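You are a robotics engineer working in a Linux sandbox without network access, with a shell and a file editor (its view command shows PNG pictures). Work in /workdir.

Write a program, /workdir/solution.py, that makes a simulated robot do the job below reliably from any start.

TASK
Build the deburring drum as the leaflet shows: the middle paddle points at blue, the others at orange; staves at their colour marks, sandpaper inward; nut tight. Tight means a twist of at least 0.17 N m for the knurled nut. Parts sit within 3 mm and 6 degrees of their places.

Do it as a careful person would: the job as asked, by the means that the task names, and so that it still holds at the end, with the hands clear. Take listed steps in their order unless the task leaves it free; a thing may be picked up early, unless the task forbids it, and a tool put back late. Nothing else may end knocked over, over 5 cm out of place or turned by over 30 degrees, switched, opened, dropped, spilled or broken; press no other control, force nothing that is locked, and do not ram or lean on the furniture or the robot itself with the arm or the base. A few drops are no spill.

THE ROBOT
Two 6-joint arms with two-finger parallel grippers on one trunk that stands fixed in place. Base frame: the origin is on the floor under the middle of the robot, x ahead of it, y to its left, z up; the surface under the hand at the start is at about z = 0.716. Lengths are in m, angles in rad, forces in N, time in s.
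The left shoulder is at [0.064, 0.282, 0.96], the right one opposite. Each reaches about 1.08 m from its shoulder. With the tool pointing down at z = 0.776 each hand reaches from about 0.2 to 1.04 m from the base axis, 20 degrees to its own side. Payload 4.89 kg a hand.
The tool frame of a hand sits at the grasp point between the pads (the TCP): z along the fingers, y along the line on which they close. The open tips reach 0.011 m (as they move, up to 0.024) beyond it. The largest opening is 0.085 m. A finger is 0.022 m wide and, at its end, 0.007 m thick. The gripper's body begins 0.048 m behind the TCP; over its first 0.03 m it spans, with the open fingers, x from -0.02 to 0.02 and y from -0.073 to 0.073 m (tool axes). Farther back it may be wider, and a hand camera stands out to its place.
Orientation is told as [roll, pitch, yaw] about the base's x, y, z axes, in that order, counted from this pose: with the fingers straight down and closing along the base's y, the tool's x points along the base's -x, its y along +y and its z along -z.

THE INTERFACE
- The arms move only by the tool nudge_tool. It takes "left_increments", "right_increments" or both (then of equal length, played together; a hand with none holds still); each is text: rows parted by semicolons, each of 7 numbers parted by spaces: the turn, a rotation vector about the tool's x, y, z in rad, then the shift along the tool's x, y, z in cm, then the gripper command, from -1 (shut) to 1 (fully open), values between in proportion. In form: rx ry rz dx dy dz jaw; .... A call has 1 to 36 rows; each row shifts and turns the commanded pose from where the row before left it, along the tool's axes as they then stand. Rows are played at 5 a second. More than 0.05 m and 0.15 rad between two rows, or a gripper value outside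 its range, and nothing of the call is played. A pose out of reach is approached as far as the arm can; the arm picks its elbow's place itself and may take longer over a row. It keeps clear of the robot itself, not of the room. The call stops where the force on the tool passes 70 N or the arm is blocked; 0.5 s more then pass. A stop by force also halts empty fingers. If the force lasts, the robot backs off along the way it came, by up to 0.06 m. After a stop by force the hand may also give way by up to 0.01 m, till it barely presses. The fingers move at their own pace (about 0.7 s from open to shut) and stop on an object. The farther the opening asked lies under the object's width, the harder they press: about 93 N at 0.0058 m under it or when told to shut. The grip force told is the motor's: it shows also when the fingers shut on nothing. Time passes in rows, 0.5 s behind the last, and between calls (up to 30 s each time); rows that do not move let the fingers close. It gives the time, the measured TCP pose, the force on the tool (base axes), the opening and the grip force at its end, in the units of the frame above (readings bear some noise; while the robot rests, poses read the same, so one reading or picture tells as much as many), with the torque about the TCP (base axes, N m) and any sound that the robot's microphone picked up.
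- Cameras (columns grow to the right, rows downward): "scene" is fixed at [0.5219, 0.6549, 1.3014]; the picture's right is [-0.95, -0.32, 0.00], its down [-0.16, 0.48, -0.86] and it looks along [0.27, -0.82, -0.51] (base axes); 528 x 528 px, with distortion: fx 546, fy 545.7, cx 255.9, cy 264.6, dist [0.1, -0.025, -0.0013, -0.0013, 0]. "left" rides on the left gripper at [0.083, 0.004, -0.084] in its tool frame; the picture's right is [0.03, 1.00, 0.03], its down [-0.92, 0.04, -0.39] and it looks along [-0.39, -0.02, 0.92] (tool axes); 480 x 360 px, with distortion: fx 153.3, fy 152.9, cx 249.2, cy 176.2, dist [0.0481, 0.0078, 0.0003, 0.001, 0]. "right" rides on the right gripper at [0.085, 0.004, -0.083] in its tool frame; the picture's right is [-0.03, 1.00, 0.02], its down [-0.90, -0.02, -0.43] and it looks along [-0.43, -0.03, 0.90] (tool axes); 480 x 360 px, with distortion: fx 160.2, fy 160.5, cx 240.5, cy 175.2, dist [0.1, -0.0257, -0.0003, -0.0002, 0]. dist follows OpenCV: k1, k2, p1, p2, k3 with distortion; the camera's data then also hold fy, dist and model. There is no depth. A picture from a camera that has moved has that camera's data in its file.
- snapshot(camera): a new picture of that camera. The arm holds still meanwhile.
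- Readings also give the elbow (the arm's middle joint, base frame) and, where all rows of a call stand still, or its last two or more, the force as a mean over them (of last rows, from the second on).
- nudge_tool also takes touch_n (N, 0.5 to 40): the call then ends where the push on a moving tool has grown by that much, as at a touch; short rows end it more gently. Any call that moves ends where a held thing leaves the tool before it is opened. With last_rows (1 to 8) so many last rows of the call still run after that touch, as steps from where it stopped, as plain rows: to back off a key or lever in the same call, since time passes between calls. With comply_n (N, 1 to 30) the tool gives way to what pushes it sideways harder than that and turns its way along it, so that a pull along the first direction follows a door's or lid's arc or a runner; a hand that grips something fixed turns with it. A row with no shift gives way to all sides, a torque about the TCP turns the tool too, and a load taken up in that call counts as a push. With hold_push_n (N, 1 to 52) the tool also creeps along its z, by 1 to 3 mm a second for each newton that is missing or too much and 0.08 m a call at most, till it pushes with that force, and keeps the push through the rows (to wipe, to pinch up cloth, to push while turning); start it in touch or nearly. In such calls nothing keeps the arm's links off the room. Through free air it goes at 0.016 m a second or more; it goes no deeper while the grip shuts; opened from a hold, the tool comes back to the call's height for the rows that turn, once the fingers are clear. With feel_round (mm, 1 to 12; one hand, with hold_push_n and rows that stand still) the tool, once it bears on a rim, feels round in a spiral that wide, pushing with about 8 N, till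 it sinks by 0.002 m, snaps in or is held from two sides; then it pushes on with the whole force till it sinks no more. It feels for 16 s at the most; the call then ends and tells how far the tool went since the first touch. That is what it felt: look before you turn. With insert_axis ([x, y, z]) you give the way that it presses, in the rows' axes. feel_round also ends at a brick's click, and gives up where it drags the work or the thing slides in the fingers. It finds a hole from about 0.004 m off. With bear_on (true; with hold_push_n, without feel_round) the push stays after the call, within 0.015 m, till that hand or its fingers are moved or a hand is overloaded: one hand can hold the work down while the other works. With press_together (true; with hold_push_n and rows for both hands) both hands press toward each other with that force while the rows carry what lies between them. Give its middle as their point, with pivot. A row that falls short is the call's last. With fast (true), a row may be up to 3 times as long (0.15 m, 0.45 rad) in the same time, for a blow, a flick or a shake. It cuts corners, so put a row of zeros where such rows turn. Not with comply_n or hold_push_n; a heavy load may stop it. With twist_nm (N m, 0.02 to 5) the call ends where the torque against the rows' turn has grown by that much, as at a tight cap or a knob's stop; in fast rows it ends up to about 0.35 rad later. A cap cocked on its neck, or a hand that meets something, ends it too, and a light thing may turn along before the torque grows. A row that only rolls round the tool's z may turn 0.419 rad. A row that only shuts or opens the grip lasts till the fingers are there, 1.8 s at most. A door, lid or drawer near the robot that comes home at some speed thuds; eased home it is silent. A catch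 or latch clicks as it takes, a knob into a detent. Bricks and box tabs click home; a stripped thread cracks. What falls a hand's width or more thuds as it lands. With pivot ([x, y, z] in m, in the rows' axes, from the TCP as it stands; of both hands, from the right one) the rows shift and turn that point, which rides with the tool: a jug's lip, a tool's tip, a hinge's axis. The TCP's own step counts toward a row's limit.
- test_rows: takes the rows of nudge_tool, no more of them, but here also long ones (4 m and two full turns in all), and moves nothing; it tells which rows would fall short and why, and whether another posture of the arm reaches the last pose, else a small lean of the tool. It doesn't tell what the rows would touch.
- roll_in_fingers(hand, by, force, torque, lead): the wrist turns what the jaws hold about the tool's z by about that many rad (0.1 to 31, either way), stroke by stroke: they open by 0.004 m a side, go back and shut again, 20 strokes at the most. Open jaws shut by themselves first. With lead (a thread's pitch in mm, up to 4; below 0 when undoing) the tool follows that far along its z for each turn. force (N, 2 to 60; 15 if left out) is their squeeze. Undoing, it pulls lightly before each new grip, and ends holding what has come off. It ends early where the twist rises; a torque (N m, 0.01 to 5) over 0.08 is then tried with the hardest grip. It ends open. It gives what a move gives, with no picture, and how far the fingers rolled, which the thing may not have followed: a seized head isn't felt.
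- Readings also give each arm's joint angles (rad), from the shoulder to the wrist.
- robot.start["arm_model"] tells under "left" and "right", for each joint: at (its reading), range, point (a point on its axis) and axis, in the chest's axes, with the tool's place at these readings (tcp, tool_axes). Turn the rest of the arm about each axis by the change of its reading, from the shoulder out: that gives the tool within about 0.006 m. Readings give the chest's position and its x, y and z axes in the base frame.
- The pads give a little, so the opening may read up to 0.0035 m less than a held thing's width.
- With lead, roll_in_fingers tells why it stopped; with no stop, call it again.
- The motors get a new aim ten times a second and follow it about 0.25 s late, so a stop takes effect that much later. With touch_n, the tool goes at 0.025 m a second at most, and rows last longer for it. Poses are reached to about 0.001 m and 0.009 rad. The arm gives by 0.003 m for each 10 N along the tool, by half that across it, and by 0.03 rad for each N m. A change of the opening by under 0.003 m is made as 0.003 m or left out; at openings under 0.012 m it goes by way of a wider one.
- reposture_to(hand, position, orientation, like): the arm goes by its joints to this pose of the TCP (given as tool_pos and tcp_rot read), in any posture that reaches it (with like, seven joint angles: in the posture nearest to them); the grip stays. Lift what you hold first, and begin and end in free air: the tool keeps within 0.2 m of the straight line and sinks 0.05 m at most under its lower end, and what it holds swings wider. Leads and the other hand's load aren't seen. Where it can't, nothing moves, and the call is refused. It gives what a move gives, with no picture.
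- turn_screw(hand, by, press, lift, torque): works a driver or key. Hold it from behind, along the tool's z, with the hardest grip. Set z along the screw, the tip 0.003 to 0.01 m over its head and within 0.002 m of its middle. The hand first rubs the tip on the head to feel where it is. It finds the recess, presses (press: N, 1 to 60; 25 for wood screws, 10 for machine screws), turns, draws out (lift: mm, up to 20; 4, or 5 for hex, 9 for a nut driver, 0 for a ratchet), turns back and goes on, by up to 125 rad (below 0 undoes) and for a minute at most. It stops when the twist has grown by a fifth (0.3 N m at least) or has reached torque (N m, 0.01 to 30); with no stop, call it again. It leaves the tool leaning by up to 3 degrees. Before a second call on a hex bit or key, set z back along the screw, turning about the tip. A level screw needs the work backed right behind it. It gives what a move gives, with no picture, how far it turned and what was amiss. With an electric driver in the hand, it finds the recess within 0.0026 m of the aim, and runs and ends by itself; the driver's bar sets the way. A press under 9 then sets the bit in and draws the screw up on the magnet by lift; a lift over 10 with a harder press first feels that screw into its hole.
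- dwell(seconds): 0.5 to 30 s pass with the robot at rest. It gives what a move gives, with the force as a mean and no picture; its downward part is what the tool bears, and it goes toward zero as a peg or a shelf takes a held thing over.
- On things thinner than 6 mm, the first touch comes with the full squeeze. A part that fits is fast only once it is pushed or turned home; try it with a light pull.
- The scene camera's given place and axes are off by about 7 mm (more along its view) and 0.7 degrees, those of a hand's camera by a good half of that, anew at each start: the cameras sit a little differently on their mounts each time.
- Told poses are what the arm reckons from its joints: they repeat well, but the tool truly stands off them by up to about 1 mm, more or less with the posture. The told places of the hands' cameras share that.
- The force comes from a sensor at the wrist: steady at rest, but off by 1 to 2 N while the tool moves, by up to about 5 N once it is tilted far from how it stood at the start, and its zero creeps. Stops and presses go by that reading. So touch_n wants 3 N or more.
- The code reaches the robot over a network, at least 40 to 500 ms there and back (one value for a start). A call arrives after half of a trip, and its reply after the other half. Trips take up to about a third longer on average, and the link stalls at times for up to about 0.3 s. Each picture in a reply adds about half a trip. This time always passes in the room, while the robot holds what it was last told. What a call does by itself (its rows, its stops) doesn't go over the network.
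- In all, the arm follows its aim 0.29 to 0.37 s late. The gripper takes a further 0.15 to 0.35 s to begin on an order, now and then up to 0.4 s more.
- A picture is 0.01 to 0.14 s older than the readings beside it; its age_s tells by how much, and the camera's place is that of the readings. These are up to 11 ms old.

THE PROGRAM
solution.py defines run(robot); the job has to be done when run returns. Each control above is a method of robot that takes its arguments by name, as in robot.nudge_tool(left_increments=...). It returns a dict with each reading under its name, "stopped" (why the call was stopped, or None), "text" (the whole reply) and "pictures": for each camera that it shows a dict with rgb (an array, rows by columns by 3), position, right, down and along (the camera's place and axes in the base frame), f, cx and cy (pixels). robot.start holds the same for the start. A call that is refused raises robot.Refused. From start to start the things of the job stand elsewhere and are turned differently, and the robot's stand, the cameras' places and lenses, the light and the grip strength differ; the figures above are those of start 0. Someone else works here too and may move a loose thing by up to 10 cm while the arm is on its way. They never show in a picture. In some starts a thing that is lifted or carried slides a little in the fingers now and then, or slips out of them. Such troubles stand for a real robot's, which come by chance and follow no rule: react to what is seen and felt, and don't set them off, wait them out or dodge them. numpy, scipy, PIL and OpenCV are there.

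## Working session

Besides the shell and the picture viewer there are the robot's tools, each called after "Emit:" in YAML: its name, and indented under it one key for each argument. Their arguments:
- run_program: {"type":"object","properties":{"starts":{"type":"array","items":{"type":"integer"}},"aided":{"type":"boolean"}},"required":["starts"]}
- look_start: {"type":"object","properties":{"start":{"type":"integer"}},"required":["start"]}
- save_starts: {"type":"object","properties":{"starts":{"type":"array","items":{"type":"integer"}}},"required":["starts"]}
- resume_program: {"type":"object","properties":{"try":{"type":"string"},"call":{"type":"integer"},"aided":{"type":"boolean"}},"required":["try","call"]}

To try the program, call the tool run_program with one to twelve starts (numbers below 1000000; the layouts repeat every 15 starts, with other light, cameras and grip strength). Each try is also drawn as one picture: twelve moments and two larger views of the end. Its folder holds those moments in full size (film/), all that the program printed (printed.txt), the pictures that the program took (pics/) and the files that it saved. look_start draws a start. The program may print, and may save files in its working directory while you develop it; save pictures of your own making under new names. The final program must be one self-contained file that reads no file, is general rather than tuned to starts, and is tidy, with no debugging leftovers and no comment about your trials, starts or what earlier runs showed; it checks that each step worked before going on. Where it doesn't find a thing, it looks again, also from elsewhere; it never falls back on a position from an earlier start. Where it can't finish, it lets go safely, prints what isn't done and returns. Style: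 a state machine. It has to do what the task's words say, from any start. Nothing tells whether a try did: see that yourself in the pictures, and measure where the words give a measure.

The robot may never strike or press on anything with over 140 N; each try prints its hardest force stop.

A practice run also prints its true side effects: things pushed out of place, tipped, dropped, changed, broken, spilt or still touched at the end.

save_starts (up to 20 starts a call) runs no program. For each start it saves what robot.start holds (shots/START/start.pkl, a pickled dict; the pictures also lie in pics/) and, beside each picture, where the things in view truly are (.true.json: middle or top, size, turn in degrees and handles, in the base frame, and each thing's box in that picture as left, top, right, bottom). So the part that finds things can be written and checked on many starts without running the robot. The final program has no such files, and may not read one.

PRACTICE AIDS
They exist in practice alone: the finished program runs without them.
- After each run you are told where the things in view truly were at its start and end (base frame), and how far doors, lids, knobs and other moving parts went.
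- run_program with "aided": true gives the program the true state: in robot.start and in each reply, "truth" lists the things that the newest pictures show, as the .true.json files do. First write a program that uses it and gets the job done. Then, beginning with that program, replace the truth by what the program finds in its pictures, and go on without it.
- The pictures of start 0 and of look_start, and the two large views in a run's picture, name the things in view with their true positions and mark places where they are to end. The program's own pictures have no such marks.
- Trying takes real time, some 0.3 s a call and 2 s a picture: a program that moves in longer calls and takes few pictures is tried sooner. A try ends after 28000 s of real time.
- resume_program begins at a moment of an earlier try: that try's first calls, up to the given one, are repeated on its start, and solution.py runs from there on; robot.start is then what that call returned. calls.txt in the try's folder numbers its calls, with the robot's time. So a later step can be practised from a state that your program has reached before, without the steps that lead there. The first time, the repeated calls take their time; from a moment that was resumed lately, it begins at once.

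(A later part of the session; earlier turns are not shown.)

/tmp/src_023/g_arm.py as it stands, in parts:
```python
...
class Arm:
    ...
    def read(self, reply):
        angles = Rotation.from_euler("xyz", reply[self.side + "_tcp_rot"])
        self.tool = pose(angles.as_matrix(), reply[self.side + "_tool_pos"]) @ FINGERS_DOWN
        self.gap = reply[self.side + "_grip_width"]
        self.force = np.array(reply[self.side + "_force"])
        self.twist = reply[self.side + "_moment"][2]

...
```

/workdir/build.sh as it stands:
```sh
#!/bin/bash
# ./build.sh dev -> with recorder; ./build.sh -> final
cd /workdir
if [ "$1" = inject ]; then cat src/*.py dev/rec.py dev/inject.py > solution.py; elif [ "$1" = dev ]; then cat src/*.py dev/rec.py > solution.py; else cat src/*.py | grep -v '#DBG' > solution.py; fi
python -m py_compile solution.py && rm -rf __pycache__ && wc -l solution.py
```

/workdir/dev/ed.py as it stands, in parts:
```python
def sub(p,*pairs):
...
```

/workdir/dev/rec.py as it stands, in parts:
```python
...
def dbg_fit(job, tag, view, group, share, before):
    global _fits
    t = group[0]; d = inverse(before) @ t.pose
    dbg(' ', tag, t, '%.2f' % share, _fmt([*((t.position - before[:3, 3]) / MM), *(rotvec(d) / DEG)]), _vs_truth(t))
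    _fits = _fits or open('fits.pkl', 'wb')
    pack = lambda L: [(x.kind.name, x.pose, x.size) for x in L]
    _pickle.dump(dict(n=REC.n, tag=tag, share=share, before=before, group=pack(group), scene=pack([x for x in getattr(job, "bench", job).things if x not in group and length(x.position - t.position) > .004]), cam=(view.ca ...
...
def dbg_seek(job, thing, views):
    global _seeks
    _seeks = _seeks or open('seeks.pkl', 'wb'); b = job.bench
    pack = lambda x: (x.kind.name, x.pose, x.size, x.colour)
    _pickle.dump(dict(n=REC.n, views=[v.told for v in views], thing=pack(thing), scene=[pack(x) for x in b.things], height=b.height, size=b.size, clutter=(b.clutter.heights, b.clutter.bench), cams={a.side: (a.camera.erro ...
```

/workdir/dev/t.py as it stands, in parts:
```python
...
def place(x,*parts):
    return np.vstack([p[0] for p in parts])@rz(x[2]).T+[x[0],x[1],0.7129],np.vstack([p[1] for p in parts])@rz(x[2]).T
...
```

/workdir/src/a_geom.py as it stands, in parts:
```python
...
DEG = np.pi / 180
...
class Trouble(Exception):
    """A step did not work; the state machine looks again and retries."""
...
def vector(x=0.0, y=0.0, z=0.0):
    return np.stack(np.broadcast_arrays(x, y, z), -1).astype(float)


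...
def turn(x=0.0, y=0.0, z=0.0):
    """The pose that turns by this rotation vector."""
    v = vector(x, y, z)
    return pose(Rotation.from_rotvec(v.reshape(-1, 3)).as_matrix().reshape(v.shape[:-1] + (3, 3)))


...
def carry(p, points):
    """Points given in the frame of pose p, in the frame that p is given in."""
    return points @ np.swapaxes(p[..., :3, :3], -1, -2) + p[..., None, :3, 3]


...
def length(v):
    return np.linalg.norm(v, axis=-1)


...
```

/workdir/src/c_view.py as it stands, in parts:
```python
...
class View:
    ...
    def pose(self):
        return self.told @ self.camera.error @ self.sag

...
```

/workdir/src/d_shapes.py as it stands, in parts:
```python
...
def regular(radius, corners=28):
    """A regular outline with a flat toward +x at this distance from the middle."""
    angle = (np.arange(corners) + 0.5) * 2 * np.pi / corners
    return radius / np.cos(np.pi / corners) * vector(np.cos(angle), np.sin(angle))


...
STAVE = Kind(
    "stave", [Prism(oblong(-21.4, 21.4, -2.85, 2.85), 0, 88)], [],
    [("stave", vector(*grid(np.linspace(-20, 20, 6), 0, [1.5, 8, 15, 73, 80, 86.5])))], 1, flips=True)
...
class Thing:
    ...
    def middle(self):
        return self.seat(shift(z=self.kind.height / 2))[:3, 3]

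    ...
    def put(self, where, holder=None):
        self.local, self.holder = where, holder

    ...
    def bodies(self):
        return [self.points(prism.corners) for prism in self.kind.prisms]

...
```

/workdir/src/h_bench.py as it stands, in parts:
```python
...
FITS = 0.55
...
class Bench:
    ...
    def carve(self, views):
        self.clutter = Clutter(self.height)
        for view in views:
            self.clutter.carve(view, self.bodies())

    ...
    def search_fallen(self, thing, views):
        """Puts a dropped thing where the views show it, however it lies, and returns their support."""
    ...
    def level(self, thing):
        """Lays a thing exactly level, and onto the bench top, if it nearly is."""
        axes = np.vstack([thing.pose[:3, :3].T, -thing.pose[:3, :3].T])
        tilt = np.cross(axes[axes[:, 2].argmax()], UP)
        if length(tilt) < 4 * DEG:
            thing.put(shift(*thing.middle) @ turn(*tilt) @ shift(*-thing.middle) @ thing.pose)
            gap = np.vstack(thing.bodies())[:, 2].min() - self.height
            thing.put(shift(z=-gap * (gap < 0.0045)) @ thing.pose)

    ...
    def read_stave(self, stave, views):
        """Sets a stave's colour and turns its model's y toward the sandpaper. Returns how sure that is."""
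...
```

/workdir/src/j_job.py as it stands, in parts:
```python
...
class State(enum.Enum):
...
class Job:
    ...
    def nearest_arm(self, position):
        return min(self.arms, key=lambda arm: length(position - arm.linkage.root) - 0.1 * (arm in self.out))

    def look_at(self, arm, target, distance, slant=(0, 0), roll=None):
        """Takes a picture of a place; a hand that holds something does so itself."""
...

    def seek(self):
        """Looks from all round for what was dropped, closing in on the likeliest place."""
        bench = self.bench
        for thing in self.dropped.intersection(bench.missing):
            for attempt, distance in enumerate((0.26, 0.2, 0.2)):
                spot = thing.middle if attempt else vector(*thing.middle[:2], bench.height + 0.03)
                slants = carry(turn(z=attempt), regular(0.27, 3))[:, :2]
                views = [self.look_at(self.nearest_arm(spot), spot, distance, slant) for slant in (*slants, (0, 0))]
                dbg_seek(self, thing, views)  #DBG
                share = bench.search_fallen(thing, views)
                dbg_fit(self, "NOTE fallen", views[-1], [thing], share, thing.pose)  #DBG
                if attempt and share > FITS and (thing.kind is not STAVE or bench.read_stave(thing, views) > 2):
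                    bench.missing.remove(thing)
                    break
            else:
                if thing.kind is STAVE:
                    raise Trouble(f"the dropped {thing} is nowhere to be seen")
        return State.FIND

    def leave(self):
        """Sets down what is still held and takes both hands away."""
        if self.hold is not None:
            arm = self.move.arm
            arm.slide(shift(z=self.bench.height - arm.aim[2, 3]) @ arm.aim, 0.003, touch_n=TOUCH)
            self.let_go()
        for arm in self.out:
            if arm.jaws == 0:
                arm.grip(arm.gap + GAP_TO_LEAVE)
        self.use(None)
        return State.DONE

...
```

```bash
cd /workdir && cat src/i_plan.py; cat dev/inject.py; cat dev/rec.py; cat dev/sumrun.py; cat dev/ed.py
```

```text
# ---------------------------------------------------------------- planning

@dataclasses.dataclass(eq=False)
class Seat:
    """A place for a part: a pose on a holder at its middle size, or on the bench if there is no holder.

    `depth` is how far above the seat the part first meets what guides it in.
    """
    kind: Kind
    local: np.ndarray
    holder: Thing = None
    depth: float = 0.0
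    colour: str = None
    name: str = ""
    part: Thing = None
    tries: int = 0
    askew: bool = False

    @property
    def pose(self):
        return self.local if self.holder is None else self.holder.seat(self.local)


GAP_TO_TAKE, GAP_TO_LEAVE = 0.014, 0.008
OUT_OF_REACH, RELAY, BY_EDGES = 50, 2.5, 4
SLOT_DEPTH = (PLATE_TOP - SLOT_FLOOR) * MM
NUT_TRAVEL = 7.5 * MM


def leaflet(base):
    """The steps of the leaflet in their order, each as the seats that it fills."""
    def on_spindle(kind, height, name, yaw=0):
        return [Seat(kind, shift(z=height * MM) @ turn(z=yaw * DEG), base, (SPINDLE_TOP - height) * MM, name=name)]

    def in_slots(colour, first):
        slot = shift(SLOT_RADIUS * MM, 0, SLOT_FLOOR * MM) @ turn(z=90 * DEG)
        return [Seat(STAVE, turn(z=yaw * DEG) @ slot, base, SLOT_DEPTH, colour, colour + " stave")
                for yaw in range(first, 360, 120)]

    return [on_spindle(PADDLE, 20, "lower paddle"), on_spindle(PADDLE, 41, "middle paddle", yaw=60),
            on_spindle(PADDLE, 62, "upper paddle"), in_slots("orange", 0), in_slots("blue", 60),
            on_spindle(DISC, 85.5, "end disc"), on_spindle(BEARING, 113, "bearing"),
            on_spindle(PULLEY, 122, "pulley"), on_spindle(NUT, 146, "nut")]


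def nut_grip(base):
    """Where the TCP is when the fingers turn the nut, clear of the pulley."""
    return base.position + (base.size * 0.144 + fingertip(0.03)) * UP


@dataclasses.dataclass(eq=False)
class Grasp:
    """The hand's pose in the frame of a part, the part's width there, and what speaks against it.

    `spread` is how far the part may sit off in the fingers, along and about its own axes.
    """
    tool: np.ndarray
    width: float
    cost: float
    spread: tuple


def pinch(yaw, lean, low, width, spread, offset=None, cost=0):
    """A grasp round a part's z axis, with the pads' lowest corner at height `low`.

    That corner lies on the axis, unless `offset` tells where the middle of the fingertips does.
    """
    hand = leaning(0, lean * DEG)
    middle, corner = carry(hand, vector([0, -np.sign(lean) * HALF_PAD], 0, fingertip(width)))
    along = offset if offset is not None else (middle - corner)[0] * min(abs(lean) / 35, 1)
    tool = turn(z=yaw * DEG) @ shift(along - middle[0], 0, low - corner[2]) @ hand
    return Grasp(tool, width, cost + (lean / (60 if lean > 0 else 35)) ** 2, spread)


@functools.lru_cache(maxsize=None)
def grasps(kind, size):
    """The ways to take a part of this kind; a stave that lies flat is taken by its long edges."""
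    mm, shifts = size * MM, (0.6 * MM, 0.6 * MM, 0.3 * MM)
    if kind is STAVE:
        by_faces = [pinch(yaw, side * lean, 70.5 * mm, 6 * mm, (0.5 * MM, 0, 0, 0, 0, 0), offset * MM)
                    for yaw in (0, 180) for side in (1, -1)
                    for lean, offset in ((20, 2), (25, 3), (30, 0), (38, -3), (46, -7))]
        by_edges = [pinch(yaw, side * lean, 62 * mm, 43 * mm, (0, 0.3 * MM, 0.5 * MM, 0.3 * DEG, 0, 0),
                          side * (HALF_PAD * np.cos(lean * DEG) - 2 * mm), BY_EDGES)
                    for yaw in (90, 270) for side in (1, -1) for lean in (30, 45, 60)]
        return by_faces + by_edges
    if kind is PADDLE:
        return [pinch(yaw, lean, (8.5 if abs(lean) > 30 else 12.5) * mm, 25.4 * mm, shifts + (0, 0, 4 * DEG))
                for yaw in (0, 60) for lean in (0, 20, -20, 35, -35, -42, 45, 52, 58, 64)]
    yaws, low, width = {BASE: ((30,), 108 * mm, 12 * mm), DISC: ((30,), 15.5 * mm, 29.4 * mm),
                        BEARING: ((0,), 1.8 * MM, 31.8 * mm), PULLEY: ((0, 20, 40), 2 * MM, 51 * mm),
                        NUT: ((0,), 4 * MM, 29.6 * mm)}[kind]
    return [pinch(yaw, lean, low, width, shifts + (0, 0, 0)) for yaw in yaws for lean in (0, 15, -15, 30, -30, 45, -40)]


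def reach_cost(arm, tools):
    """What speaks against the arm's posture at each of the tool poses."""
    posture = arm.linkage.posture(tools)
    slack = arm.linkage.slack(posture)
    cost = (2 * np.exp(-abs(slack) / 0.012) + 0.2 * posture[..., 4] ** 2
            + ramp(abs(posture[..., 5]), arm.linkage.most_roll - 0.3, arm.linkage.most_roll))
    return np.where(slack > 0, cost, np.inf)


def pose_costs(arm, terrain, tools, gap, rise):
    """What speaks against each of the tool poses, from which the hand has to rise straight."""
    cost = np.maximum(reach_cost(arm, tools), reach_cost(arm, shift(z=rise) @ tools))
    near = np.isfinite(cost)
    if near.any():
        points = arm.hull(tools[near], arm.skin(gap))
        parts, clutter, easy = (lift_needed(heights, points)
                                for heights in (terrain.parts, terrain.clutter, terrain.easy))
        risk = 1.0 * (easy > 0) + (clutter > 0) * (2 + 200 * clutter)
        cost[near] += np.where((parts > 0) | (clutter > 0.04), np.inf, risk)
    return cost


@dataclasses.dataclass(eq=False)
class Move:
    """One part taken to one seat; `taken` and `left` are the part's symmetries at the two ends."""
    cost: float
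    arm: Arm = None
    thing: Thing = None
    seat: Seat = None
    grasp: Grasp = None
    taken: np.ndarray = None
    left: np.ndarray = None

    @property
    def depth(self):
        return self.thing.size * self.seat.depth

    def pinched(self, where):
        """The point between the fingertips when the thing is at this pose."""
        return (where @ self.taken @ self.grasp.tool @ shift(z=fingertip(self.grasp.width) - 0.004))[:3, 3]


def cheapest(moves):
    return min(moves, key=lambda move: move.cost, default=Move(np.inf))


class Planner:
    """Chooses the arm, the grasp and the seat for the next part."""

    def __init__(self, bench, arms):
        self.bench, self.arms = bench, arms
        self.area = cv2.convexHull(np.float32(np.vstack(bench.bodies())[:, :2]))

    def ends(self, thing, where, terrain, gap, rise):
        """Costs of holding a thing at a pose, by arm, grasp and symmetry."""
        ways = grasps(thing.kind, thing.size)
        tools = where @ thing.symmetries @ np.array([grasp.tool for grasp in ways])[:, None]
        widths, costs = np.array([grasp.width for grasp in ways]), np.zeros((len(self.arms),) + tools.shape[:2])
        for (index, arm), width in itertools.product(enumerate(self.arms), set(widths)):
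            costs[index, widths == width] = pose_costs(arm, terrain, tools[widths == width], width + gap, rise)
        return costs

    @staticmethod
    def awkwardness(thing):
        costs = np.array([grasp.cost for grasp in grasps(thing.kind, thing.size)])[:, None]
        return np.where(costs < BY_EDGES, costs, np.inf) if thing.holder else costs

    def takes(self, thing):
        terrain = self.bench.terrain(self.bench.group(thing))
        return self.ends(thing, thing.pose, terrain, GAP_TO_TAKE, 0.05) + self.awkwardness(thing)

    def leaves(self, thing, seat, terrain):
        rise = 0.1 if thing.kind is STAVE else seat.depth + 0.025
        return self.ends(thing, seat.pose, terrain, GAP_TO_LEAVE, rise)

    def wrench_costs(self, base):
        """What speaks against turning the nut, for each arm."""
        tools = shift(*nut_grip(base)) @ shift(z=[0, 0.03]) @ FINGERS_DOWN
        return np.array([reach_cost(arm, tools).max() for arm in self.arms])

    def joined(self, thing, seat, takes, leaves):
        total = takes.min(2) + leaves.min(2)
        best = np.unravel_index(total.argmin(), total.shape)
        taken, left = thing.symmetries[[takes[best].argmin(), leaves[best].argmin()]]
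        return Move(total[best], self.arms[best[0]], thing, seat, grasps(thing.kind, thing.size)[best[1]], taken, left)

    def matched(self, takes, seats):
        """The direct moves that together fill the seats best; `takes` holds the loose things' costs."""
        terrain, example = self.bench.terrain(takes if len(takes) == 1 else ()), next(iter(takes))
        leaves = [self.leaves(example, seat, terrain) for seat in seats]
        moves = [[self.joined(thing, seat, takes[thing], costs) if thing.colour == seat.colour else Move(np.inf)
                  for seat, costs in zip(seats, leaves)] for thing in takes]
        pairs = linear_sum_assignment([[min(move.cost, OUT_OF_REACH) for move in row] for row in moves])
        return [moves[row][column] for row, column in zip(*pairs)]

    def free_spots(self, thing, terrain, margin):
        """Places among the parts where the bench has room for a thing, and how much room is left."""
        free = (terrain.relief == 0) & (cv2.resize(self.bench.clutter.bench, terrain.relief.shape[::-1]) > 0)
        room = CELL * cv2.distanceTransform(np.uint8(free), cv2.DIST_L2, 5) - thing.size * thing.kind.radius
        spots = map_points(0.015).reshape(-1, 3) + self.bench.height * UP
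        spots = spots[map_value(room, spots) > margin]
        spots = spots[[cv2.pointPolygonTest(self.area, tuple(spot[:2]), True) > 0.015 for spot in spots]]
        return spots, map_value(room, spots)

    def parking(self, thing, terrain):
        """Seats in which a thing can be put down for a while."""
        if thing.kind is STAVE:
            rack = self.bench.all(RACK)[0]
            others = [stave.position for stave in self.bench.all(STAVE) if stave is not thing]
            return [Seat(STAVE, slot @ turn(z=yaw), rack, SLOT_DEPTH) for slot in RACK_SLOTS for yaw in (0, np.pi)
                    if length(rack.seat(slot)[:3, 3] - others).min() > 0.01]
        spots, room = self.free_spots(thing, terrain, 0.01)
        far = np.max([length((spots - arm.linkage.root)[:, :2]) for arm in self.arms], 0)
        order = np.argsort(np.maximum(far, 0.84) - np.minimum(room, 0.05) + 0.05 * length(spots - thing.position))
        return [Seat(thing.kind, shift(*spot) @ turn(z=share * 2 * np.pi / thing.kind.folds))
                for spot in spots[order[:18:3]] for share in (0, 0.25)]

    def relay(self, thing, takes, seats):
        """The move to a parking place from which a new grasp gets the thing to one of the seats."""
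        terrain, moves = self.bench.terrain([thing]), []
        leaves = np.min([self.leaves(thing, seat, terrain) for seat in seats], 0) + self.awkwardness(thing)
        for stop in self.parking(thing, terrain):
            there = self.ends(thing, stop.pose, terrain, GAP_TO_TAKE, 0.05)
            moves.append(self.joined(thing, stop, takes, np.maximum(there, self.leaves(thing, stop, terrain))))
            moves[-1].cost += RELAY + min(self.joined(thing, stop, there, leaves).cost, OUT_OF_REACH)
        return cheapest(moves)

    def best_move(self, takes, seats):
        """The best move toward filling these seats, which belong to one step."""
        move = cheapest(self.matched(takes, seats))
        if move.cost > RELAY + 1.5:
            thing = min(takes, key=lambda thing: takes[thing].min())
            move = cheapest([move, self.relay(thing, takes[thing], seats)])
        return move

    def next_move(self, seats, placed):
        return self.best_move({thing: self.takes(thing) for thing in self.bench.all(seats[0].kind)
                               if thing not in placed and thing.colour == seats[0].colour}, seats)

    def onward_move(self, move, seats, must_regrip):
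        """A new goal for the thing that is in the hand."""
        thing = move.thing
        takes = np.where([[[arm is move.arm and grasp is move.grasp and np.allclose(taken, move.taken)
                            for taken in thing.symmetries] for grasp in grasps(thing.kind, thing.size)]
                          for arm in self.arms], 0, np.inf)
        return self.relay(thing, takes, seats) if must_regrip else self.best_move({thing: takes}, seats)

    def base_move(self, base, seats):
        """The move that draws the base to where the staves and the nut can be put on; None if it doesn't pay."""
        takes = {stave: self.takes(stave) for stave in self.bench.all(STAVE) if stave.holder is not base}
        slots = [seat for seat in seats if seat.kind is STAVE]
        home, terrain = base.pose, self.bench.terrain(self.bench.group(base))

        def outlook(spot):
            base.put(pose(home[:3, :3], spot))
            costs = [move.cost for move in (self.matched(takes, slots) if takes and slots else ())]
            costs.append(self.wrench_costs(base).min())
            base.put(home)
            return np.minimum(costs, OUT_OF_REACH).sum()

        now, lifts, moves = outlook(base.position), self.takes(base), []
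        spots, room = self.free_spots(base, terrain, 0.008)
        near = np.argsort(length(spots - base.position))[:160]
        for index in near[::len(near) // 50 + 1] if now > 1.3 * len(slots) + 2 else ():
            site = Seat(BASE, pose(home[:3, :3], spots[index]))
            same_turn = lifts + self.leaves(base, site, terrain)
            moves.append(self.joined(base, site, same_turn / 2, same_turn / 2))
            moves[-1].cost += (RELAY + outlook(spots[index]) + 25 * length(spots[index] - base.position)
                               + ramp(room[index], 0.02, 0.008))
        return cheapest(moves) if cheapest(moves).cost < now else None

# ---- dev-only: lets parts fall on purpose to exercise the recovery
_follow, _rng, _done = Arm.follow, None, set()
MOST_TROUBLES = 4
def _inject(self, legs, **o):
    global _rng, _mode
    if _rng is None:
        _rng = np.random.default_rng(_zlib.crc32(REC.start['pictures']['left']['rgb'].tobytes())); _mode = _rng.random() < 0.55
    t = JOB.move and JOB.move.thing
    if STATE is State.CARRY and t not in _done:
        _done.add(t)
        if (t.kind is STAVE) == _mode and t.kind is not BASE and _rng.random() < (0.5 if t.kind is PADDLE else 0.85):
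            rows = np.concatenate(legs); n = len(rows); k = _rng.integers(5, n + 4); rows = rows[np.minimum(np.arange(k), n - 1)]
            while len(rows) > 36: self.play(rows[:30]); rows = rows[30:]
            self.jaws = np.r_[np.zeros(len(rows) - 4), np.full(4, max(self.gap + 0.006, 0.013))]; self.send(rows); self.jaws = 0; self.aim = self.tool
            raise Trouble('injected %s %d/%d' % (t, k, n))
    return _follow(self, legs, **o)
Arm.follow = _inject


# ---- development wrapper
import pickle as _pickle, time as _time, zlib as _zlib
np.set_printoptions(precision=3, suppress=True, linewidth=200)
class Recorder:
    def __init__(self, robot):
        self._r = robot; self.start = robot.start; self.Refused = robot.Refused; self.n = 0; self.last = robot.start; self.truth = robot.start.get('truth')
        self._f = open('log.pkl', 'wb'); self._dump('start', {}, robot.start)
    def _dump(self, name, kw, o):
        o = {k: v for k, v in o.items() if k != 'text' and (k != 'truth' or name in ('start', 'snapshot'))}
        _pickle.dump((name, kw, o), self._f); self._f.flush()
    def __getattr__(self, name):
        def call(**kw):
            o = getattr(self._r, name)(**kw); self.n += 1; self._dump(name, kw, o)
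            if name == 'snapshot': self.truth = o.get('truth')
            else: self.last = o
            odd = {k: v for k, v in o.items() if k == 'heard' or 'first touch' in k or 'out of reach' in k or (k == 'stopped' and v and 'asked' not in v)}
            if odd: dbg('ODD', odd)
            return o
        return call
REC = None
def dbg(*a):
    with open('dbg.txt', 'a') as f: print('[%d %.0f]' % (REC.n, REC.last.get('time', 0)), *a, file=f)
def record(robot):
    global REC
    REC = Recorder(robot); return REC
_NAMES = {'drum base': BASE, 'drum paddle': PADDLE, 'drum end disc': DISC, 'ball bearing': BEARING, 'drive pulley': PULLEY, 'knurled nut': NUT, 'sanding stave': STAVE, 'stave rack': RACK}
def _fmt(a): return '[' + ' '.join('%.1f' % x for x in a) + ']'
def _vs_truth(t):
    c = t.points(np.array([[.008 * (t.kind is PADDLE), 0, t.kind.corners[:, 2].max() / 2]]))[0]
    T = [x for x in REC.truth or [] if _NAMES.get(x['name']) is t.kind]
    if not T: return ''
    x = min(T, key=lambda x: length(x['centre'] - c)); yaw = (x['yaw'] + (180 if t.kind in (STAVE, RACK) else 90)) * DEG
    dy = wrap(yaw_of(t.pose) - yaw, 2 * np.pi / t.kind.folds)
    if t.kind is PADDLE: c = t.points(np.array([[0, 0, .0105]]))[0] + .008 * t.size * vector(np.cos(yaw), np.sin(yaw))
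    return 'ERR ' + _fmt([*((c - x['centre']) / MM), dy / DEG * (t.kind.folds < 9)]) + (' tilt %s' % x['tilt'] if x['tilt'] else '')
_fits = None
def dbg_fit(job, tag, view, group, share, before):
    global _fits
    t = group[0]; d = inverse(before) @ t.pose
    dbg(' ', tag, t, '%.2f' % share, _fmt([*((t.position - before[:3, 3]) / MM), *(rotvec(d) / DEG)]), _vs_truth(t))
    _fits = _fits or open('fits.pkl', 'wb')
    pack = lambda L: [(x.kind.name, x.pose, x.size) for x in L]
    _pickle.dump(dict(n=REC.n, tag=tag, share=share, before=before, group=pack(group), scene=pack([x for x in getattr(job, "bench", job).things if x not in group and length(x.position - t.position) > .004]), cam=(view.camera.error, view.camera.bloom)), _fits); _fits.flush()
def dbg_look(job, arm):
    if REC.truth is not None:
        arm.look(); dbg('   ', [(x['name'][-4:], x['yaw'], x['foot_top_z'][0]) for x in REC.truth if x['name'] in ('drum base', 'knurled nut', 'drive pulley')])
def dbg_state(job, state):
    global JOB, STATE
    JOB, STATE = job, state
    if state.name == 'APPROACH':
        m = job.move; z = m.grasp.tool[:3, 2]
        dbg('MOVE', m.thing, '->', m.seat.name, m.arm.side, 'lean', round(np.sign(m.grasp.tool[2, 0]) * np.arccos(np.clip(-z[2], -1, 1)) / DEG), 'cost %.1f' % m.cost, 'cpu %.0f' % _time.process_time())
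    elif state.name not in ('GRASP', 'CARRY', 'INSERT', 'CHECK', 'CHOOSE'): dbg(state.name)
_seeks = None
def dbg_seek(job, thing, views):
    global _seeks
    _seeks = _seeks or open('seeks.pkl', 'wb'); b = job.bench
    pack = lambda x: (x.kind.name, x.pose, x.size, x.colour)
    _pickle.dump(dict(n=REC.n, views=[v.told for v in views], thing=pack(thing), scene=[pack(x) for x in b.things], height=b.height, size=b.size, clutter=(b.clutter.heights, b.clutter.bench), cams={a.side: (a.camera.error, a.camera.bloom) for a in job.arms}), _seeks); _seeks.flush()
import sys,glob,re
for d in sorted(sum([glob.glob('/workdir/runs/%03d_*'%int(a)) for a in sys.argv[1:]],[])):
    L=open(d+'/dbg.txt').read().split('\n');line=d.split('/')[-1].replace('start','')+':';odd=[];n=0
    for l in L+['[0 0] MOVE x -> x x lean 0 cost']:
        if 'MOVE' in l:
            m=re.search(r'MOVE (.*) -> (.*) (\w+) lean (\S+)',l);k=m[1].split()[-1][:2];line+=('x%d'%n if n!=1 and line[-1]!=':' else '')+(' %s%s%s'%(k if m[2] else k.upper(),m[3][0].upper(),m[4]) if k!='x' else '');n=0
        n+=' try ' in l
        if 'TROUBLE' in l or 'heard' in l or 'missing' in l or 'NOTE' in l: odd.append(l.replace('; the commanded pose is now the measured one','').replace('arm did not get there: stopped in ','')[:170])
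        m=re.search(r'  (?:held|seated) .*ERR \[(.*)\]( tilt (\d+))?',l)
        if m and (max(abs(float(x)) for x in m[1].split())>2.6 or int(m[3] or 0)>2): odd.append(l[:120])
        m=re.search(r'  held .*? \[(.*?)\]',l)
        if m and max(abs(float(x)) for x in m[1].split())>2.6 and l[:120] not in odd: odd.append(l[:120])
    print(line,'|',open(d+'/printed.txt').read().strip().split('\n')[-1][:40]);[print('     ',o) for o in odd[:9]]
def sub(p,*pairs):
    p='/workdir/src/'+p+'.py';s=open(p).read()
    for a,b in zip(pairs[::2],pairs[1::2]):
        if isinstance(a,tuple):
            i=s.index(a[0]);j=s.index(a[1],i) if a[1] else len(s);s=s[:i]+b+s[j:]
        else:
            assert a in s,(p,a); s=s.replace(a,b)
    open(p,'w').write(s)
```

```bash
cd /workdir && cat src/e_vision.py; cat dev/t_seek.py; cat dev/t_find.py; cat dev/strokes.py; cat dev/base.py; df -h /workdir | tail -1; du -sh runs; nproc; free -m
```

```text
# ------------------------------------------------- fitting parts to pictures

def in_sight(view, points, things):
    seen = sample(view.free, view.project(points)) > 0.9
    for thing in things:
        if seen.any():
            seen[seen] = ~thing.hides(points[seen], view.eye)
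    return seen


class Outline:
    """Those edges of some things that a view should show, past all things in `scene`."""

    def __init__(self, view, things, scene):
        edges = np.vstack([thing.size * thing.kind.edges[:, :6] @ thing.pose[:3, :3].T for thing in things])
        points = np.vstack([thing.points(thing.kind.edges[:, 0]) for thing in things])
        sign = np.concatenate([thing.kind.edges[:, 6, 0] for thing in things])
        self.lead, self.view = things[0], view
        pixels = view.project(points)
        normal = unit(view.project(points + 1e-4 * edges[:, 1]) - pixels) @ [[0, 1], [-1, 0]]
        widths = dot(view.project(points[:, None] + edges[:, 4:6]) - pixels[:, None], normal[:, None])
        facing = dot(edges[:, 2:4], unit(view.eye - points)[:, None])
        drawn = dot(edges[:, 2], edges[:, 3]) > 0.5
        crease = (facing > 0).all(1) & ~drawn & (sign == 0)
        keep = np.where(drawn | (sign != 0), facing[:, 0] > 0.2, (facing > 0).any(1))
        keep &= ~crease | (abs(widths).min(1) > 3)
        keep[keep] = in_sight(view, points[keep], things + [other for other in scene if other not in things])
        self.points, self.pixels, self.normal = points[keep], pixels[keep], normal[keep]
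        self.local = carry(inverse(self.lead.pose), self.points) / self.lead.size
        self.sign, self.crease = (sign * np.sign(widths[:, 0]))[keep], crease[keep]

    def contrast(self, pixels, how=cv2.INTER_LINEAR):
        """How strongly the picture steps across each edge at these pixels, and which way."""
        slopes = [sample(image, pixels, how) for image in self.view.slopes]
        x, y = self.normal.T[..., None]
        across, along = slopes[0] * x + slopes[1] * y, slopes[0] * y - slopes[1] * x
        rising = np.sign(across.sum(-1))
        return np.maximum(length(across) - 0.5 * length(along), 0) * (rising * self.sign >= 0), rising

    def scores(self, offsets):
        """How well the outline fits when the things are shifted by each of the offsets."""
        strength, _ = self.contrast(self.view.project(self.points + offsets[:, None]))
        return (np.sqrt(np.minimum(strength / 60, 1)) - 0.3) @ np.where(self.crease, 0.3, 1)

    def match(self, reach):
        """Finds each edge in the picture within `reach` pixels of where it is expected."""
        steps = np.linspace(-reach - 0.5, reach + 0.5, int(8 * reach) + 5)
        strength, rising = self.contrast(self.pixels + steps[:, None, None] * self.normal, cv2.INTER_CUBIC)
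        before, here, after = strength[:-2], strength[1:-1], strength[2:]
        peaks = here * ((here >= before) & (here > after))
        best = (peaks / (1 + (steps[1:-1, None] / reach) ** 2)).argmax(0), np.arange(len(self.points))
        between = (after - before)[best] / np.maximum((4 * here - 2 * after - 2 * before)[best], 1e-6)
        self.miss = steps[1:-1][best[0]] + np.clip(between, -0.5, 0.5) * (steps[1] - steps[0])
        self.found = self.pixels + self.miss[:, None] * self.normal
        self.clarity, self.rising = ramp(peaks[best], 3, 16), rising[1:-1][best]
        return self

    def equations(self, spread):
        """Misses in pixels, their weights, and how a shift of each point would change them."""
        self.points = self.lead.points(self.local)
        pixels = self.view.project(self.points)
        miss = dot(self.found - pixels, self.normal) - self.view.camera.bloom * self.rising
        slope = dot(self.view.project(self.points[:, None] + 1e-5 * np.eye(3)) - pixels[:, None],
                    self.normal[:, None]) / 1e-5
        return miss, 4 * self.clarity * np.where(self.crease, 0.5, 1) / (1 + (miss / spread) ** 2), slope

    def leverage(self, slope, frame):
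        """How the misses change with shifts along and turns about the axes of a frame."""
        return np.c_[slope @ frame[:3, :3], np.cross(self.points - frame[:3, 3], slope) @ frame[:3, :3]]


def support(outlines):
    """The share of the expected edges that the pictures show; it is low where few were expected."""
    there = np.concatenate([((o.clarity > 0.25) & (abs(o.miss) < 1.0))[~o.crease] for o in outlines])
    return there.sum() / (len(there) + 4)


class Estimate:
    """Least squares over named groups of unknowns, each with a spread that it is expected within."""

    def __init__(self, spreads):
        ends = np.cumsum([len(spread) for spread in spreads.values()])
        self.columns = {name: np.arange(end - len(spreads[name]), end) for name, end in zip(spreads, ends)}
        self.prior = 1 / np.maximum(np.concatenate(list(spreads.values())), 1e-6) ** 2
        self.values = np.zeros(len(self.prior))

    def __getitem__(self, name):
        return self.values[self.columns[name]]

    def motion(self, name):
        return shift(*self[name][:3]) @ turn(*self[name][3:6])

    def improve(self, equations):
        matrix, pull = np.diag(self.prior), -self.prior * self.values
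        for miss, weight, terms in equations:
            columns = np.concatenate([self.columns[name] for name in terms])
            slopes = np.column_stack(list(terms.values()))
            matrix[np.ix_(columns, columns)] += slopes.T * weight @ slopes
            pull[columns] += slopes.T @ (weight * miss)
        self.values += np.linalg.solve(matrix, pull)


def nearby(radius):
    """Level offsets up to this size."""
    steps = np.linspace(-radius, radius, 2 * int(radius / (1.2 * MM)) + 1)
    return vector(*grid(steps, steps))


def sweep(views, group, scene, offsets, yaws=(0.0,)):
    """Shifts and turns a thing, with what it holds, to where its edges fit best."""
    thing, start, best = group[0], group[0].local, -np.inf
    for yaw in yaws:
        thing.local = spun(start, yaw)
        scores = sum(Outline(view, group, scene).scores(offsets) for view in views)
        if scores.max() > best:
            best, where = scores.max(), shift(*offsets[scores.argmax()]) @ thing.local
    thing.local = where
    return best


ON_THE_BENCH = (5 * MM, 5 * MM, 0.3 * MM, 0, 0, 10 * DEG)
ANY_WAY = (5 * MM,) * 3 + (10 * DEG,) * 3


def refine(views, group, scene, spread=ON_THE_BENCH, frame=None, reaches=(2, 1.5, 1, 1)):
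    """Fits a thing, with what it holds, to the edges in the views and returns their support.

    `spread` says how far it may be off along and about the axes of `frame`.
    """
    thing, start = group[0], group[0].local
    frame = shift(*thing.position) if frame is None else frame
    estimate = Estimate({"move": spread, "bloom": [0.3]})
    for reach in reaches:
        outlines, equations = [Outline(view, group, scene).match(reach) for view in views], []
        for outline in outlines:
            miss, weight, slope = outline.equations(0.7 * reach)
            equations.append((miss - estimate["bloom"] * outline.rising, weight,
                              {"move": outline.leverage(slope, frame), "bloom": outline.rising}))
        estimate.improve(equations)
        thing.local = frame @ estimate.motion("move") @ inverse(frame) @ start
    return support(outlines)


def outline_of_base(view, base):
    """Matches the base in one view by itself, while the camera, the size and the height are in doubt."""
    plates = [Thing(PLATE, base.pose, base.size * factor) for factor in np.linspace(0.88, 1.12, 11)]
    plate = max(plates, key=lambda plate: sweep([view], [plate], [], nearby(0.028)))
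    trial = Thing(BASE, plate.pose, plate.size)
    sweep([view], [trial], [], nearby(0.0012), np.arange(-30, 30, 4) * DEG)
    share = refine([view], [trial], [], (5 * MM, 5 * MM, 10 * MM, 0.4 * DEG, 0.4 * DEG, 10 * DEG))
    outline = Outline(view, [trial], []).match(1)
    return share * (len(outline.points) > 120), outline


class Calibration:
    """Fits the cameras' errors, the bench's height, the parts' size and their places together."""

    def __init__(self, views, things):
        self.views, self.things = views, things
        self.places = {thing: thing.pose for thing in things if thing.holder is None}
        self.cameras, self.size = {view.camera: view.camera.bloom for view in views}, things[0].size
        self.estimate = Estimate({
            "height": [0.03], "size": [0.08],
            **{camera: [3 * MM] * 3 + [0.35 * DEG] * 3 + [0.3] for camera in self.cameras},
            **{view: [0.3 * MM] * 3 + [0.03 * DEG] * 3 for view in views},
            **{thing: [0.02, 0.02, 0.3] for thing in self.places}})
        for name, error in [(c, c.error) for c in self.cameras] + [(view, view.sag) for view in views]:
            self.estimate.values[self.estimate.columns[name][:6]] = np.r_[error[:3, 3], rotvec(error)]

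    def improve(self, outlines, spread):
        estimate, equations = self.estimate, []
        for outline in outlines:
            view, thing = outline.view, outline.lead
            miss, weight, slope = outline.equations(spread)
            by_view, by_thing = -outline.leverage(slope, view.pose), outline.leverage(slope, shift(*thing.position))
            equations.append((miss, weight, {
                "height": slope[:, 2], "size": dot(slope, outline.points - thing.position) / thing.size,
                view.camera: np.c_[by_view, outline.rising], view: by_view, thing: by_thing[:, [0, 1, 5]]}))
        estimate.improve(equations)
        for camera, bloom in self.cameras.items():
            camera.error, camera.bloom = estimate.motion(camera), bloom + estimate[camera][6]
        for view in self.views:
            view.sag = estimate.motion(view)
        for thing in self.things:
            thing.size = self.size + estimate["size"][0]
        for thing, place in self.places.items():
            thing.put(shift(*estimate[thing][:2], *estimate["height"]) @ spun(place, estimate[thing][2]))


class TopView:
    """The colours of several views, laid over each other as seen from above."""

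    CELL = 0.003

    def __init__(self, views, bench_height):
        self.views, self.ground = views, map_points(self.CELL) + bench_height * UP
        self.layer = functools.cache(self._layer)

    def _layer(self, colour, height):
        points, total, weights = self.ground[::4, ::4] + height * UP + (1.5 * self.CELL, 1.5 * self.CELL, 0), 0, 1e-3
        size = self.ground.shape[1::-1]
        for view in self.views:
            way = view.eye - points
            pixels = cv2.resize(view.project(points).astype(np.float32), size)
            weight = cv2.resize((way[..., 2] ** 2 / length(way) ** 5).astype(np.float32), size)
            weight *= cv2.remap(view.free, pixels, None, cv2.INTER_LINEAR)
            total = total + weight * cv2.remap(view.colours[colour], pixels, None, cv2.INTER_LINEAR)
            weights = weights + weight
        return total / weights

    def sightings(self, zones, size, yaws, most):
        """The likeliest poses for a thing with these zones, each with a score up to 1."""
        best, best_yaw = np.zeros((2,) + self.ground.shape[:2])
        for yaw in yaws:
            score = 1
            for colour, points in zones:
                cells = np.round(carry(turn(z=yaw), size * points)[:, :2] / self.CELL).astype(int)
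                reach = abs(cells).max()
                kernel = np.zeros((2 * reach + 1,) * 2, np.float32)
                np.add.at(kernel, tuple((cells + reach).T), 1 / len(cells))
                score = score * cv2.filter2D(self.layer(colour, round(size * points[0, 2], 3)), -1, kernel)
            best_yaw[score > best], best = yaw, np.maximum(score, best)
        found = []
        while len(found) < most and best.max() > 0.05:
            cell = np.unravel_index(best.argmax(), best.shape)
            found.append((best[cell], shift(*self.ground[cell]) @ turn(z=best_yaw[cell])))
            best[length(self.ground - self.ground[cell]) < length(zones[0][1][:, :2]).max() + 0.012] = 0
        return found
exec(open('/workdir/dev/fits.py').read().split("if __name__")[0])
import resource
def seeks(d):
    f=open(d+'/seeks.pkl','rb');V=logviews(d)
    while True:
        try:x=pickle.load(f)
        except Exception:return
        B=Bench();B.height,B.size=x['height'],x['size'];B.clutter=Clutter(B.height);B.clutter.heights,B.clutter.bench=x['clutter']
        un=lambda p:Thing(KINDS[p[0]],p[1],p[2],p[3]);t=un(x['thing']);B.stock=[un(p) for p in x['scene']]+[t];B.missing=[t]
        W=[[v for v in V if v.n<=x['n'] and np.allclose(v.told,p)][-1] for p in x['views']]
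        for v in W:v.camera.error,v.camera.bloom=x['cams'][v.side]
        known=np.array([o.middle for o in B.things if o.kind is t.kind]+[(9,9,9)])
        T=[u for u in all_truth(W) if NAMES.get(u['name']) is t.kind]
        u=max(T,key=lambda u:length(known-u['centre']).min()) if T else None
        yield x['n'],B,t,W,u
if sys.argv[0].endswith('t_seek.py'):
    ims=[];verbose='-v' in sys.argv
    if verbose: dbg=print
    for a in sys.argv[1].split(','):
        a,*ns=a.split(':')
        for n,B,t,W,u in seeks(R(a)):
            if ns and str(n) not in ns: continue
            t0=time.time();p0=t.middle;sh=B.search_fallen(t,W);dt=time.time()-t0
            side=B.read_stave(t,W) if t.kind is STAVE else 0
            print(a,n,t,'share %.2f side %.1f'%(sh,side),'err',((t.middle-u['centre']+(t.kind is PADDLE)*.008*vector(np.cos((u['yaw']+90)*DEG),np.sin((u['yaw']+90)*DEG)))/MM).round(1),'tilt',round(np.arccos(np.clip(t.pose[2,2],-1,1))/DEG),u['tilt'],'from',((np.array(u['centre'])-p0)/MM).round(),'%.1fs'%dt)
            ims+=[label(overlay(v,[[t]],B.things,45,240,centre=np.array(u['centre'])),'%s %d %.2f'%(a,n,sh)) for v in W]
    montage(ims[:48],8);print(resource.getrusage(0).ru_maxrss//1000,'MB')
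exec(open('/workdir/dev/base.py').read())
ims=[];LOG=[]
for d in SURVEYS:
    V,TR,b=calibrated(d);t0=time.time();B=Bench();B.things=[b];B.height,B.size=b.position[2],b.size
    line=d[-2:]+' %.0f'%B.turn_to_orange(b,V[2:]);top=TopView(V,B.height)
    for k in list(NEEDED)[1:]:
        C=[Thing(STAVE,p,B.size) for p in RACK_SLOTS] if k is RACK else []
        F=B.search(k,top,C);B.things+=F[:NEEDED[k]];line+=' %s%+d'%(k.name[-4:],len(F)-NEEDED[k]) if len(F)!=NEEDED[k] else ''
        for c in C:c.holder=F[0];B.things.append(c)
    t1=time.time();e0=[V[i].camera.error.copy() for i in(0,1)];B.calibrate(V)
    line+=' err '+' '.join('%.1f'%length(err(t,TR)[:2]) for t in B.things)+' z %.1f s %.3f'%(err(b,TR)[2],B.size/TR[0].size)
    l0=line[:line.index("err")]
    line=l0
    for t in B.all(STAVE):
        u=min([x for x in TR if x.kind is STAVE],key=lambda x:length(x.position-t.position));fl=int(u.pose[:3,1]@t.pose[:3,1]<0)
        r=B.read_stave(t,V);line+=" %s %.1f%s"%(t.colour[0],r,"" if u.pose[:3,1]@t.pose[:3,1]>0 else "WRONG")
    print(line)
    r=B.all(RACK)[0];ims.append(overlay(clearest(V,r,[])[0],[B.group(r)],half=80))
    pickle.dump(([(t.kind.name,t.local,t.holder is not None) for t in B.things],B.size,[(v.camera.error,v.camera.bloom,v.sag) for v in V]),open(d+'/full.pkl','wb'))
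montage(ims[:8],4)
exec(open('/workdir/dev/fits.py').read().split("if __name__")[0])
for d in sorted(sum([glob.glob('/workdir/runs/%03d_*'%int(a)) for a in sys.argv[1:]],[])):
    L=readlog(d);out=[];tot=0
    for k,(n,kw,o) in enumerate(L):
        if 'twist_nm' in kw:
            s='left' if 'left_increments' in kw else 'right'
            p=[x[2] for x in L[:k] if s+'_tool_pos' in x[2]][-1]
            a=abs(o[s+'_joint angles'][6]-p[s+'_joint angles'][6])/2/np.pi;tot+=a
            fz=o[s+'_force'][2]-p[s+'_force'][2]
            g=p[s+'_gripper_force']
            if kw['hold_push_n']>10 or o['stopped']: out.append('%.2f:%dN%s m%.2f f%.0f dz%.1f'%(tot,kw['hold_push_n'],'*' if o['stopped'] else '',o[s+'_moment'][2]-p[s+'_moment'][2],fz,1e3*(o[s+'_tool_pos'][2]-p[s+'_tool_pos'][2])))
            else: out.append('(%.2f)'%(o[s+'_moment'][2]-p[s+'_moment'][2]))
    if out: print(d[-11:],'g%.0f'%g,' | '.join(out).replace(') | (',' '))
import glob,pickle,json,sys,time,os
for f in sorted(glob.glob('/workdir/src/*.py')): exec(compile(open(f).read(),f,'exec'))
np.set_printoptions(precision=3,suppress=True,linewidth=170)
def TT(r,side): return pose(Rotation.from_euler('xyz',r[side+'_tcp_rot']).as_matrix(),r[side+'_tool_pos'])@FINGERS_DOWN
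def start_truth(s):
    T={}
    for f in glob.glob(f'/workdir/shots/{s}/pics/*.true.json'):
        for x in json.load(open(f))['things']: T[(x['name'],tuple(x['centre']))]=x
    return list(T.values())
def start_views(s):
    st=pickle.load(open(f'/workdir/shots/{s}/start.pkl','rb'))
    return [View(st['pictures'][d],Camera(st['pictures'][d],TT(st,d)),.085) for d in SIDES]
def montage(ims,cols,f='/workdir/v/a.png',sc=1):
    ims=[np.clip(i if i.ndim==3 else np.dstack([i]*3),0,255).astype(np.uint8) for i in ims]
    h=max(i.shape[0] for i in ims);w=max(i.shape[1] for i in ims);W=np.zeros((h*((len(ims)+cols-1)//cols),w*cols,3),np.uint8)
    for k,i in enumerate(ims): W[k//cols*h:k//cols*h+i.shape[0],k%cols*w:k%cols*w+i.shape[1]]=i
    cv2.imwrite(f,cv2.resize(W,None,fx=sc,fy=sc,interpolation=cv2.INTER_AREA)[...,::-1])
def classpic(v):
    C={'bench':(0,110,0),'cream':(255,255,200),'dark':(90,90,90),'red':(255,0,0),'orange':(255,150,0),'blue':(0,0,255)}
    return sum(v.colours[k][...,None]*np.array(c) for k,c in C.items())*v.free[...,None]
def rundir(n): return sorted(glob.glob('/workdir/runs/%03d_*'%n))[0] if isinstance(n,int) else n
def readlog(n):
    f=open(rundir(n)+'/log.pkl','rb');L=[]
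    while True:
        try:L.append(pickle.load(f))
        except Exception:return L
def logviews(n):
    L=readlog(n);st=last=L[0][2];cams={d:Camera(st['pictures'][d],TT(st,d)) for d in SIDES};V=[]
    for k,(name,kw,o) in enumerate(L):
        if 'left_tool_pos' in o:last=o
        for d in SIDES:
            if d in (o.get('pictures') or {}):
                v=View(o['pictures'][d],cams[d],last[d+'_grip_width']);v.truth=o.get('truth');v.side=d;v.gap=last[d+'_grip_width'];v.n=k;v.raw=o['pictures'][d]['rgb'];V.append(v)
    return V
def label(im,t):
    im=np.ascontiguousarray(np.clip(im,0,255).astype(np.uint8));cv2.putText(im,str(t),(3,14),0,.5,(255,0,255),1,cv2.LINE_AA);return im
SURVEYS=sorted(glob.glob('/workdir/runs/01[56]_*'))
NAMES={'drum base':BASE,'drum paddle':PADDLE,'drum end disc':DISC,'ball bearing':BEARING,'drive pulley':PULLEY,'knurled nut':NUT,'sanding stave':STAVE,'stave rack':RACK}
def true_things(T,s=None):
    out=[]
    if s is None:
        b=[t for t in T if t['name']=='drum base'][0];s=(b['size'][0]/.122+b['size'][2]/.1543)/2
    for t in T:
        k=NAMES.get(t['name'])
        if k:
            yaw=(t['yaw']+(180 if k in(STAVE,RACK) else 90))*DEG
            p=shift(*t['centre'][:2],t['foot_top_z'][0])@turn(z=yaw)@shift(x=-.008*s*(k is PADDLE))
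            out.append(Thing(k,p,s));out[-1].tilt=t['tilt']
    return out
def all_truth(V): return list({(t['name'],tuple(np.round(t['centre'],2))):t for v in V for t in v.truth}.values())
def overlay(v,groups,scene=(),half=60,px=480,centre=None,reach=1.5,pix=None):
    c=v.project(centre if centre is not None else np.vstack(groups[0][0].bodies()[:1]).mean(0));k=px/2/half;c=c if pix is None else pix
    M=np.array([[k,0,px/2-k*c[0]],[0,k,px/2-k*c[1]]]);im=cv2.warpAffine(np.asarray(getattr(v,'raw',v.rgb)).astype(np.uint8),M,(px,px),flags=cv2.INTER_CUBIC)
    for g in groups:
        o=Outline(v,g,list(scene)).match(reach)
        for p,m,cl in zip(o.pixels,o.miss,o.clarity):
            q=M@np.r_[p,1];cv2.circle(im,(int(q[0]*16),int(q[1]*16)),20,(0,255,0) if cl>.25 and abs(m)<1 else (255,0,255),-1,cv2.LINE_AA,4)
    return im
def err(t,TR):
    u=min([x for x in TR if x.kind is t.kind],key=lambda x:length(x.position-t.position))
    return np.r_[(t.position-u.position)*1e3,wrap(yaw_of(t.pose)-yaw_of(u.pose),2*np.pi/t.kind.folds)/DEG].round(1)
def calibrated(d):
    V=logviews(d);TR=true_things(all_truth(V));b=[t for t in TR if t.kind is BASE][0];f=d+'/cal.pkl'
    if not os.path.exists(f):
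        base=Thing(BASE,b.pose,b.size);O=[outline_of_base(v,base) for v in V[2:]];O=[o for s,o in O if s>.55]
        for o in O:o.lead=base
        c=Calibration([o.view for o in O],[base])
        for sp in (20,5,2,1,1):c.improve(O,sp)
        for r in (1.5,1,1):c.improve([Outline(o.view,[base],[]).match(r) for o in O],.7*r)
        pickle.dump((base.pose,base.size,[(v.camera.error,v.camera.bloom,v.sag) for v in V]),open(f,'wb'))
    p,s,E=pickle.load(open(f,'rb'))
    for v,e in zip(V,E):v.camera.error,v.camera.bloom,v.sag=e
    return V,TR,Thing(BASE,p,s)
def full(d):
    V=logviews(d);T,s,E=pickle.load(open(d+'/full.pkl','rb'));B=Bench();K={k.name:k for k in NAMES.values()}
    for v,e in zip(V,E):v.camera.error,v.camera.bloom,v.sag=e
    for n,p,h in T:B.stock.append(Thing(K[n],p,s,holder=B.all(RACK)[0] if h else None))
    B.size,B.height=s,B.things[0].position[2];return V,B
def relief_pic(T):
    r=T.relief[150:560,230:730][::-1,::-1];return cv2.applyColorMap(np.uint8(np.sqrt(np.clip(r/.25,0,1))*255),cv2.COLORMAP_TURBO)[...,::-1]
def dbg(*a):pass
dbg_fit=dbg
/dev/vda        252G  4.6G   77G   6% /
3.1G	runs
2
               total        used        free      shared  buff/cache   available
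Mem:            3984         320        3240          13         650        3664
Swap:              0           0           0
```

```bash
cd /workdir && export OMP_NUM_THREADS=1 OPENBLAS_NUM_THREADS=1 && cat > /tmp/e1.py <<'EOF'
exec(open('/workdir/dev/ed.py').read())
sub('j_job',
('    def seek(self):','    def leave(self):'),
'''    def seek(self):
        """Looks from all round for what was dropped, closing in on the likeliest place."""
        bench = self.bench
        for thing in self.dropped.intersection(bench.missing) - {self.base}:
            lost_at = thing.pose
            for attempt, distance in enumerate((0.26, 0.2, 0.2)):
                spot = thing.middle if attempt else vector(*thing.middle[:2], bench.height + 0.03)
                slants = carry(turn(z=attempt + self.troubles), regular(0.27, 3))[:, :2]
                views = [self.look_at(self.nearest_arm(spot), spot, distance, slant) for slant in (*slants, (0, 0))]
                dbg_seek(self, thing, views)  #DBG
                share = bench.search_fallen(thing, views)
                dbg_fit(self, "NOTE fallen", views[-1], [thing], share, thing.pose)  #DBG
                if attempt and share > FITS and (thing.kind is not STAVE or bench.read_stave(thing, views) > 2):
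                    bench.missing.remove(thing)
                    for view in views:
                        bench.clutter.carve(view, bench.bodies())
                    break
                self.views = views
            else:
                thing.put(lost_at)
                if thing.kind is STAVE:
                    raise Trouble(f"the dropped {thing} is nowhere to be seen")
        return State.FIND

''')
sub('h_bench','        if length(tilt) < 4 * DEG:','        if length(tilt) < (7 if abs(thing.pose[2, 2]) < 0.5 else 4) * DEG:')
EOF
python /tmp/e1.py && ./build.sh dev && cat dev/fits.py | head -30 && python dev/t_seek.py 58,60
```

```text
2093 solution.py
exec(open('/workdir/dev/base.py').read())
KINDS={k.name:k for k in list(globals().values()) if isinstance(k,Kind)}
def readfits(d):
    f=open(d+'/fits.pkl','rb');F=[];V={v.n:v for v in logviews(d)}
    while True:
        try:x=pickle.load(f)
        except Exception:break
        x['view']=v=V[max(n for n in V if n<=x['n'])];v.camera.error,v.camera.bloom=x['cam']
        for k in('group','scene'):x[k]=[Thing(KINDS[n],p,s) for n,p,s in x[k]]
        F.append(x)
    return F
def fitpic(x,px=320):
    v=x['view'];P=v.project(np.vstack([b for t in x['group'] for b in t.bodies()]));P=np.clip(P,0,[480,360]);half=max(np.ptp(P,axis=0).max()*.6,25)
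    c=(P.min(0)+P.max(0))/2;return label(overlay(v,[x['group']],x['scene'],half,px,pix=c),'%d %s %s %.2f'%(x['n'],x['tag'],x['group'][0],x['share']))
def R(a): return sorted(glob.glob('/workdir/runs/*_start%s/dbg.txt'%a if '_' not in a else '/workdir/runs/*%s/dbg.txt'%a.replace('_','_start')))[-1][:-8]
if __name__=='__main__' and sys.argv[0].endswith('fits.py'):
    ims=[]
    for a in sys.argv[1].split(','):
        ims+=[fitpic(x) for x in readfits(R(a)) if eval(sys.argv[2],dict(x,kind=x['group'][0].kind.name))]
    montage(ims[:24],6)
58 105 orange stave share 0.82 side 10.1 err [-0.4  0.3 -0.2] tilt 90 90 from [  56.    0. -144.] 2.3s
60 54 paddle share 0.88 side 0.0 err [-0.4 -1.9 -0. ] tilt 0 0 from [-66.  47. -86.] 5.5s
357 MB
```

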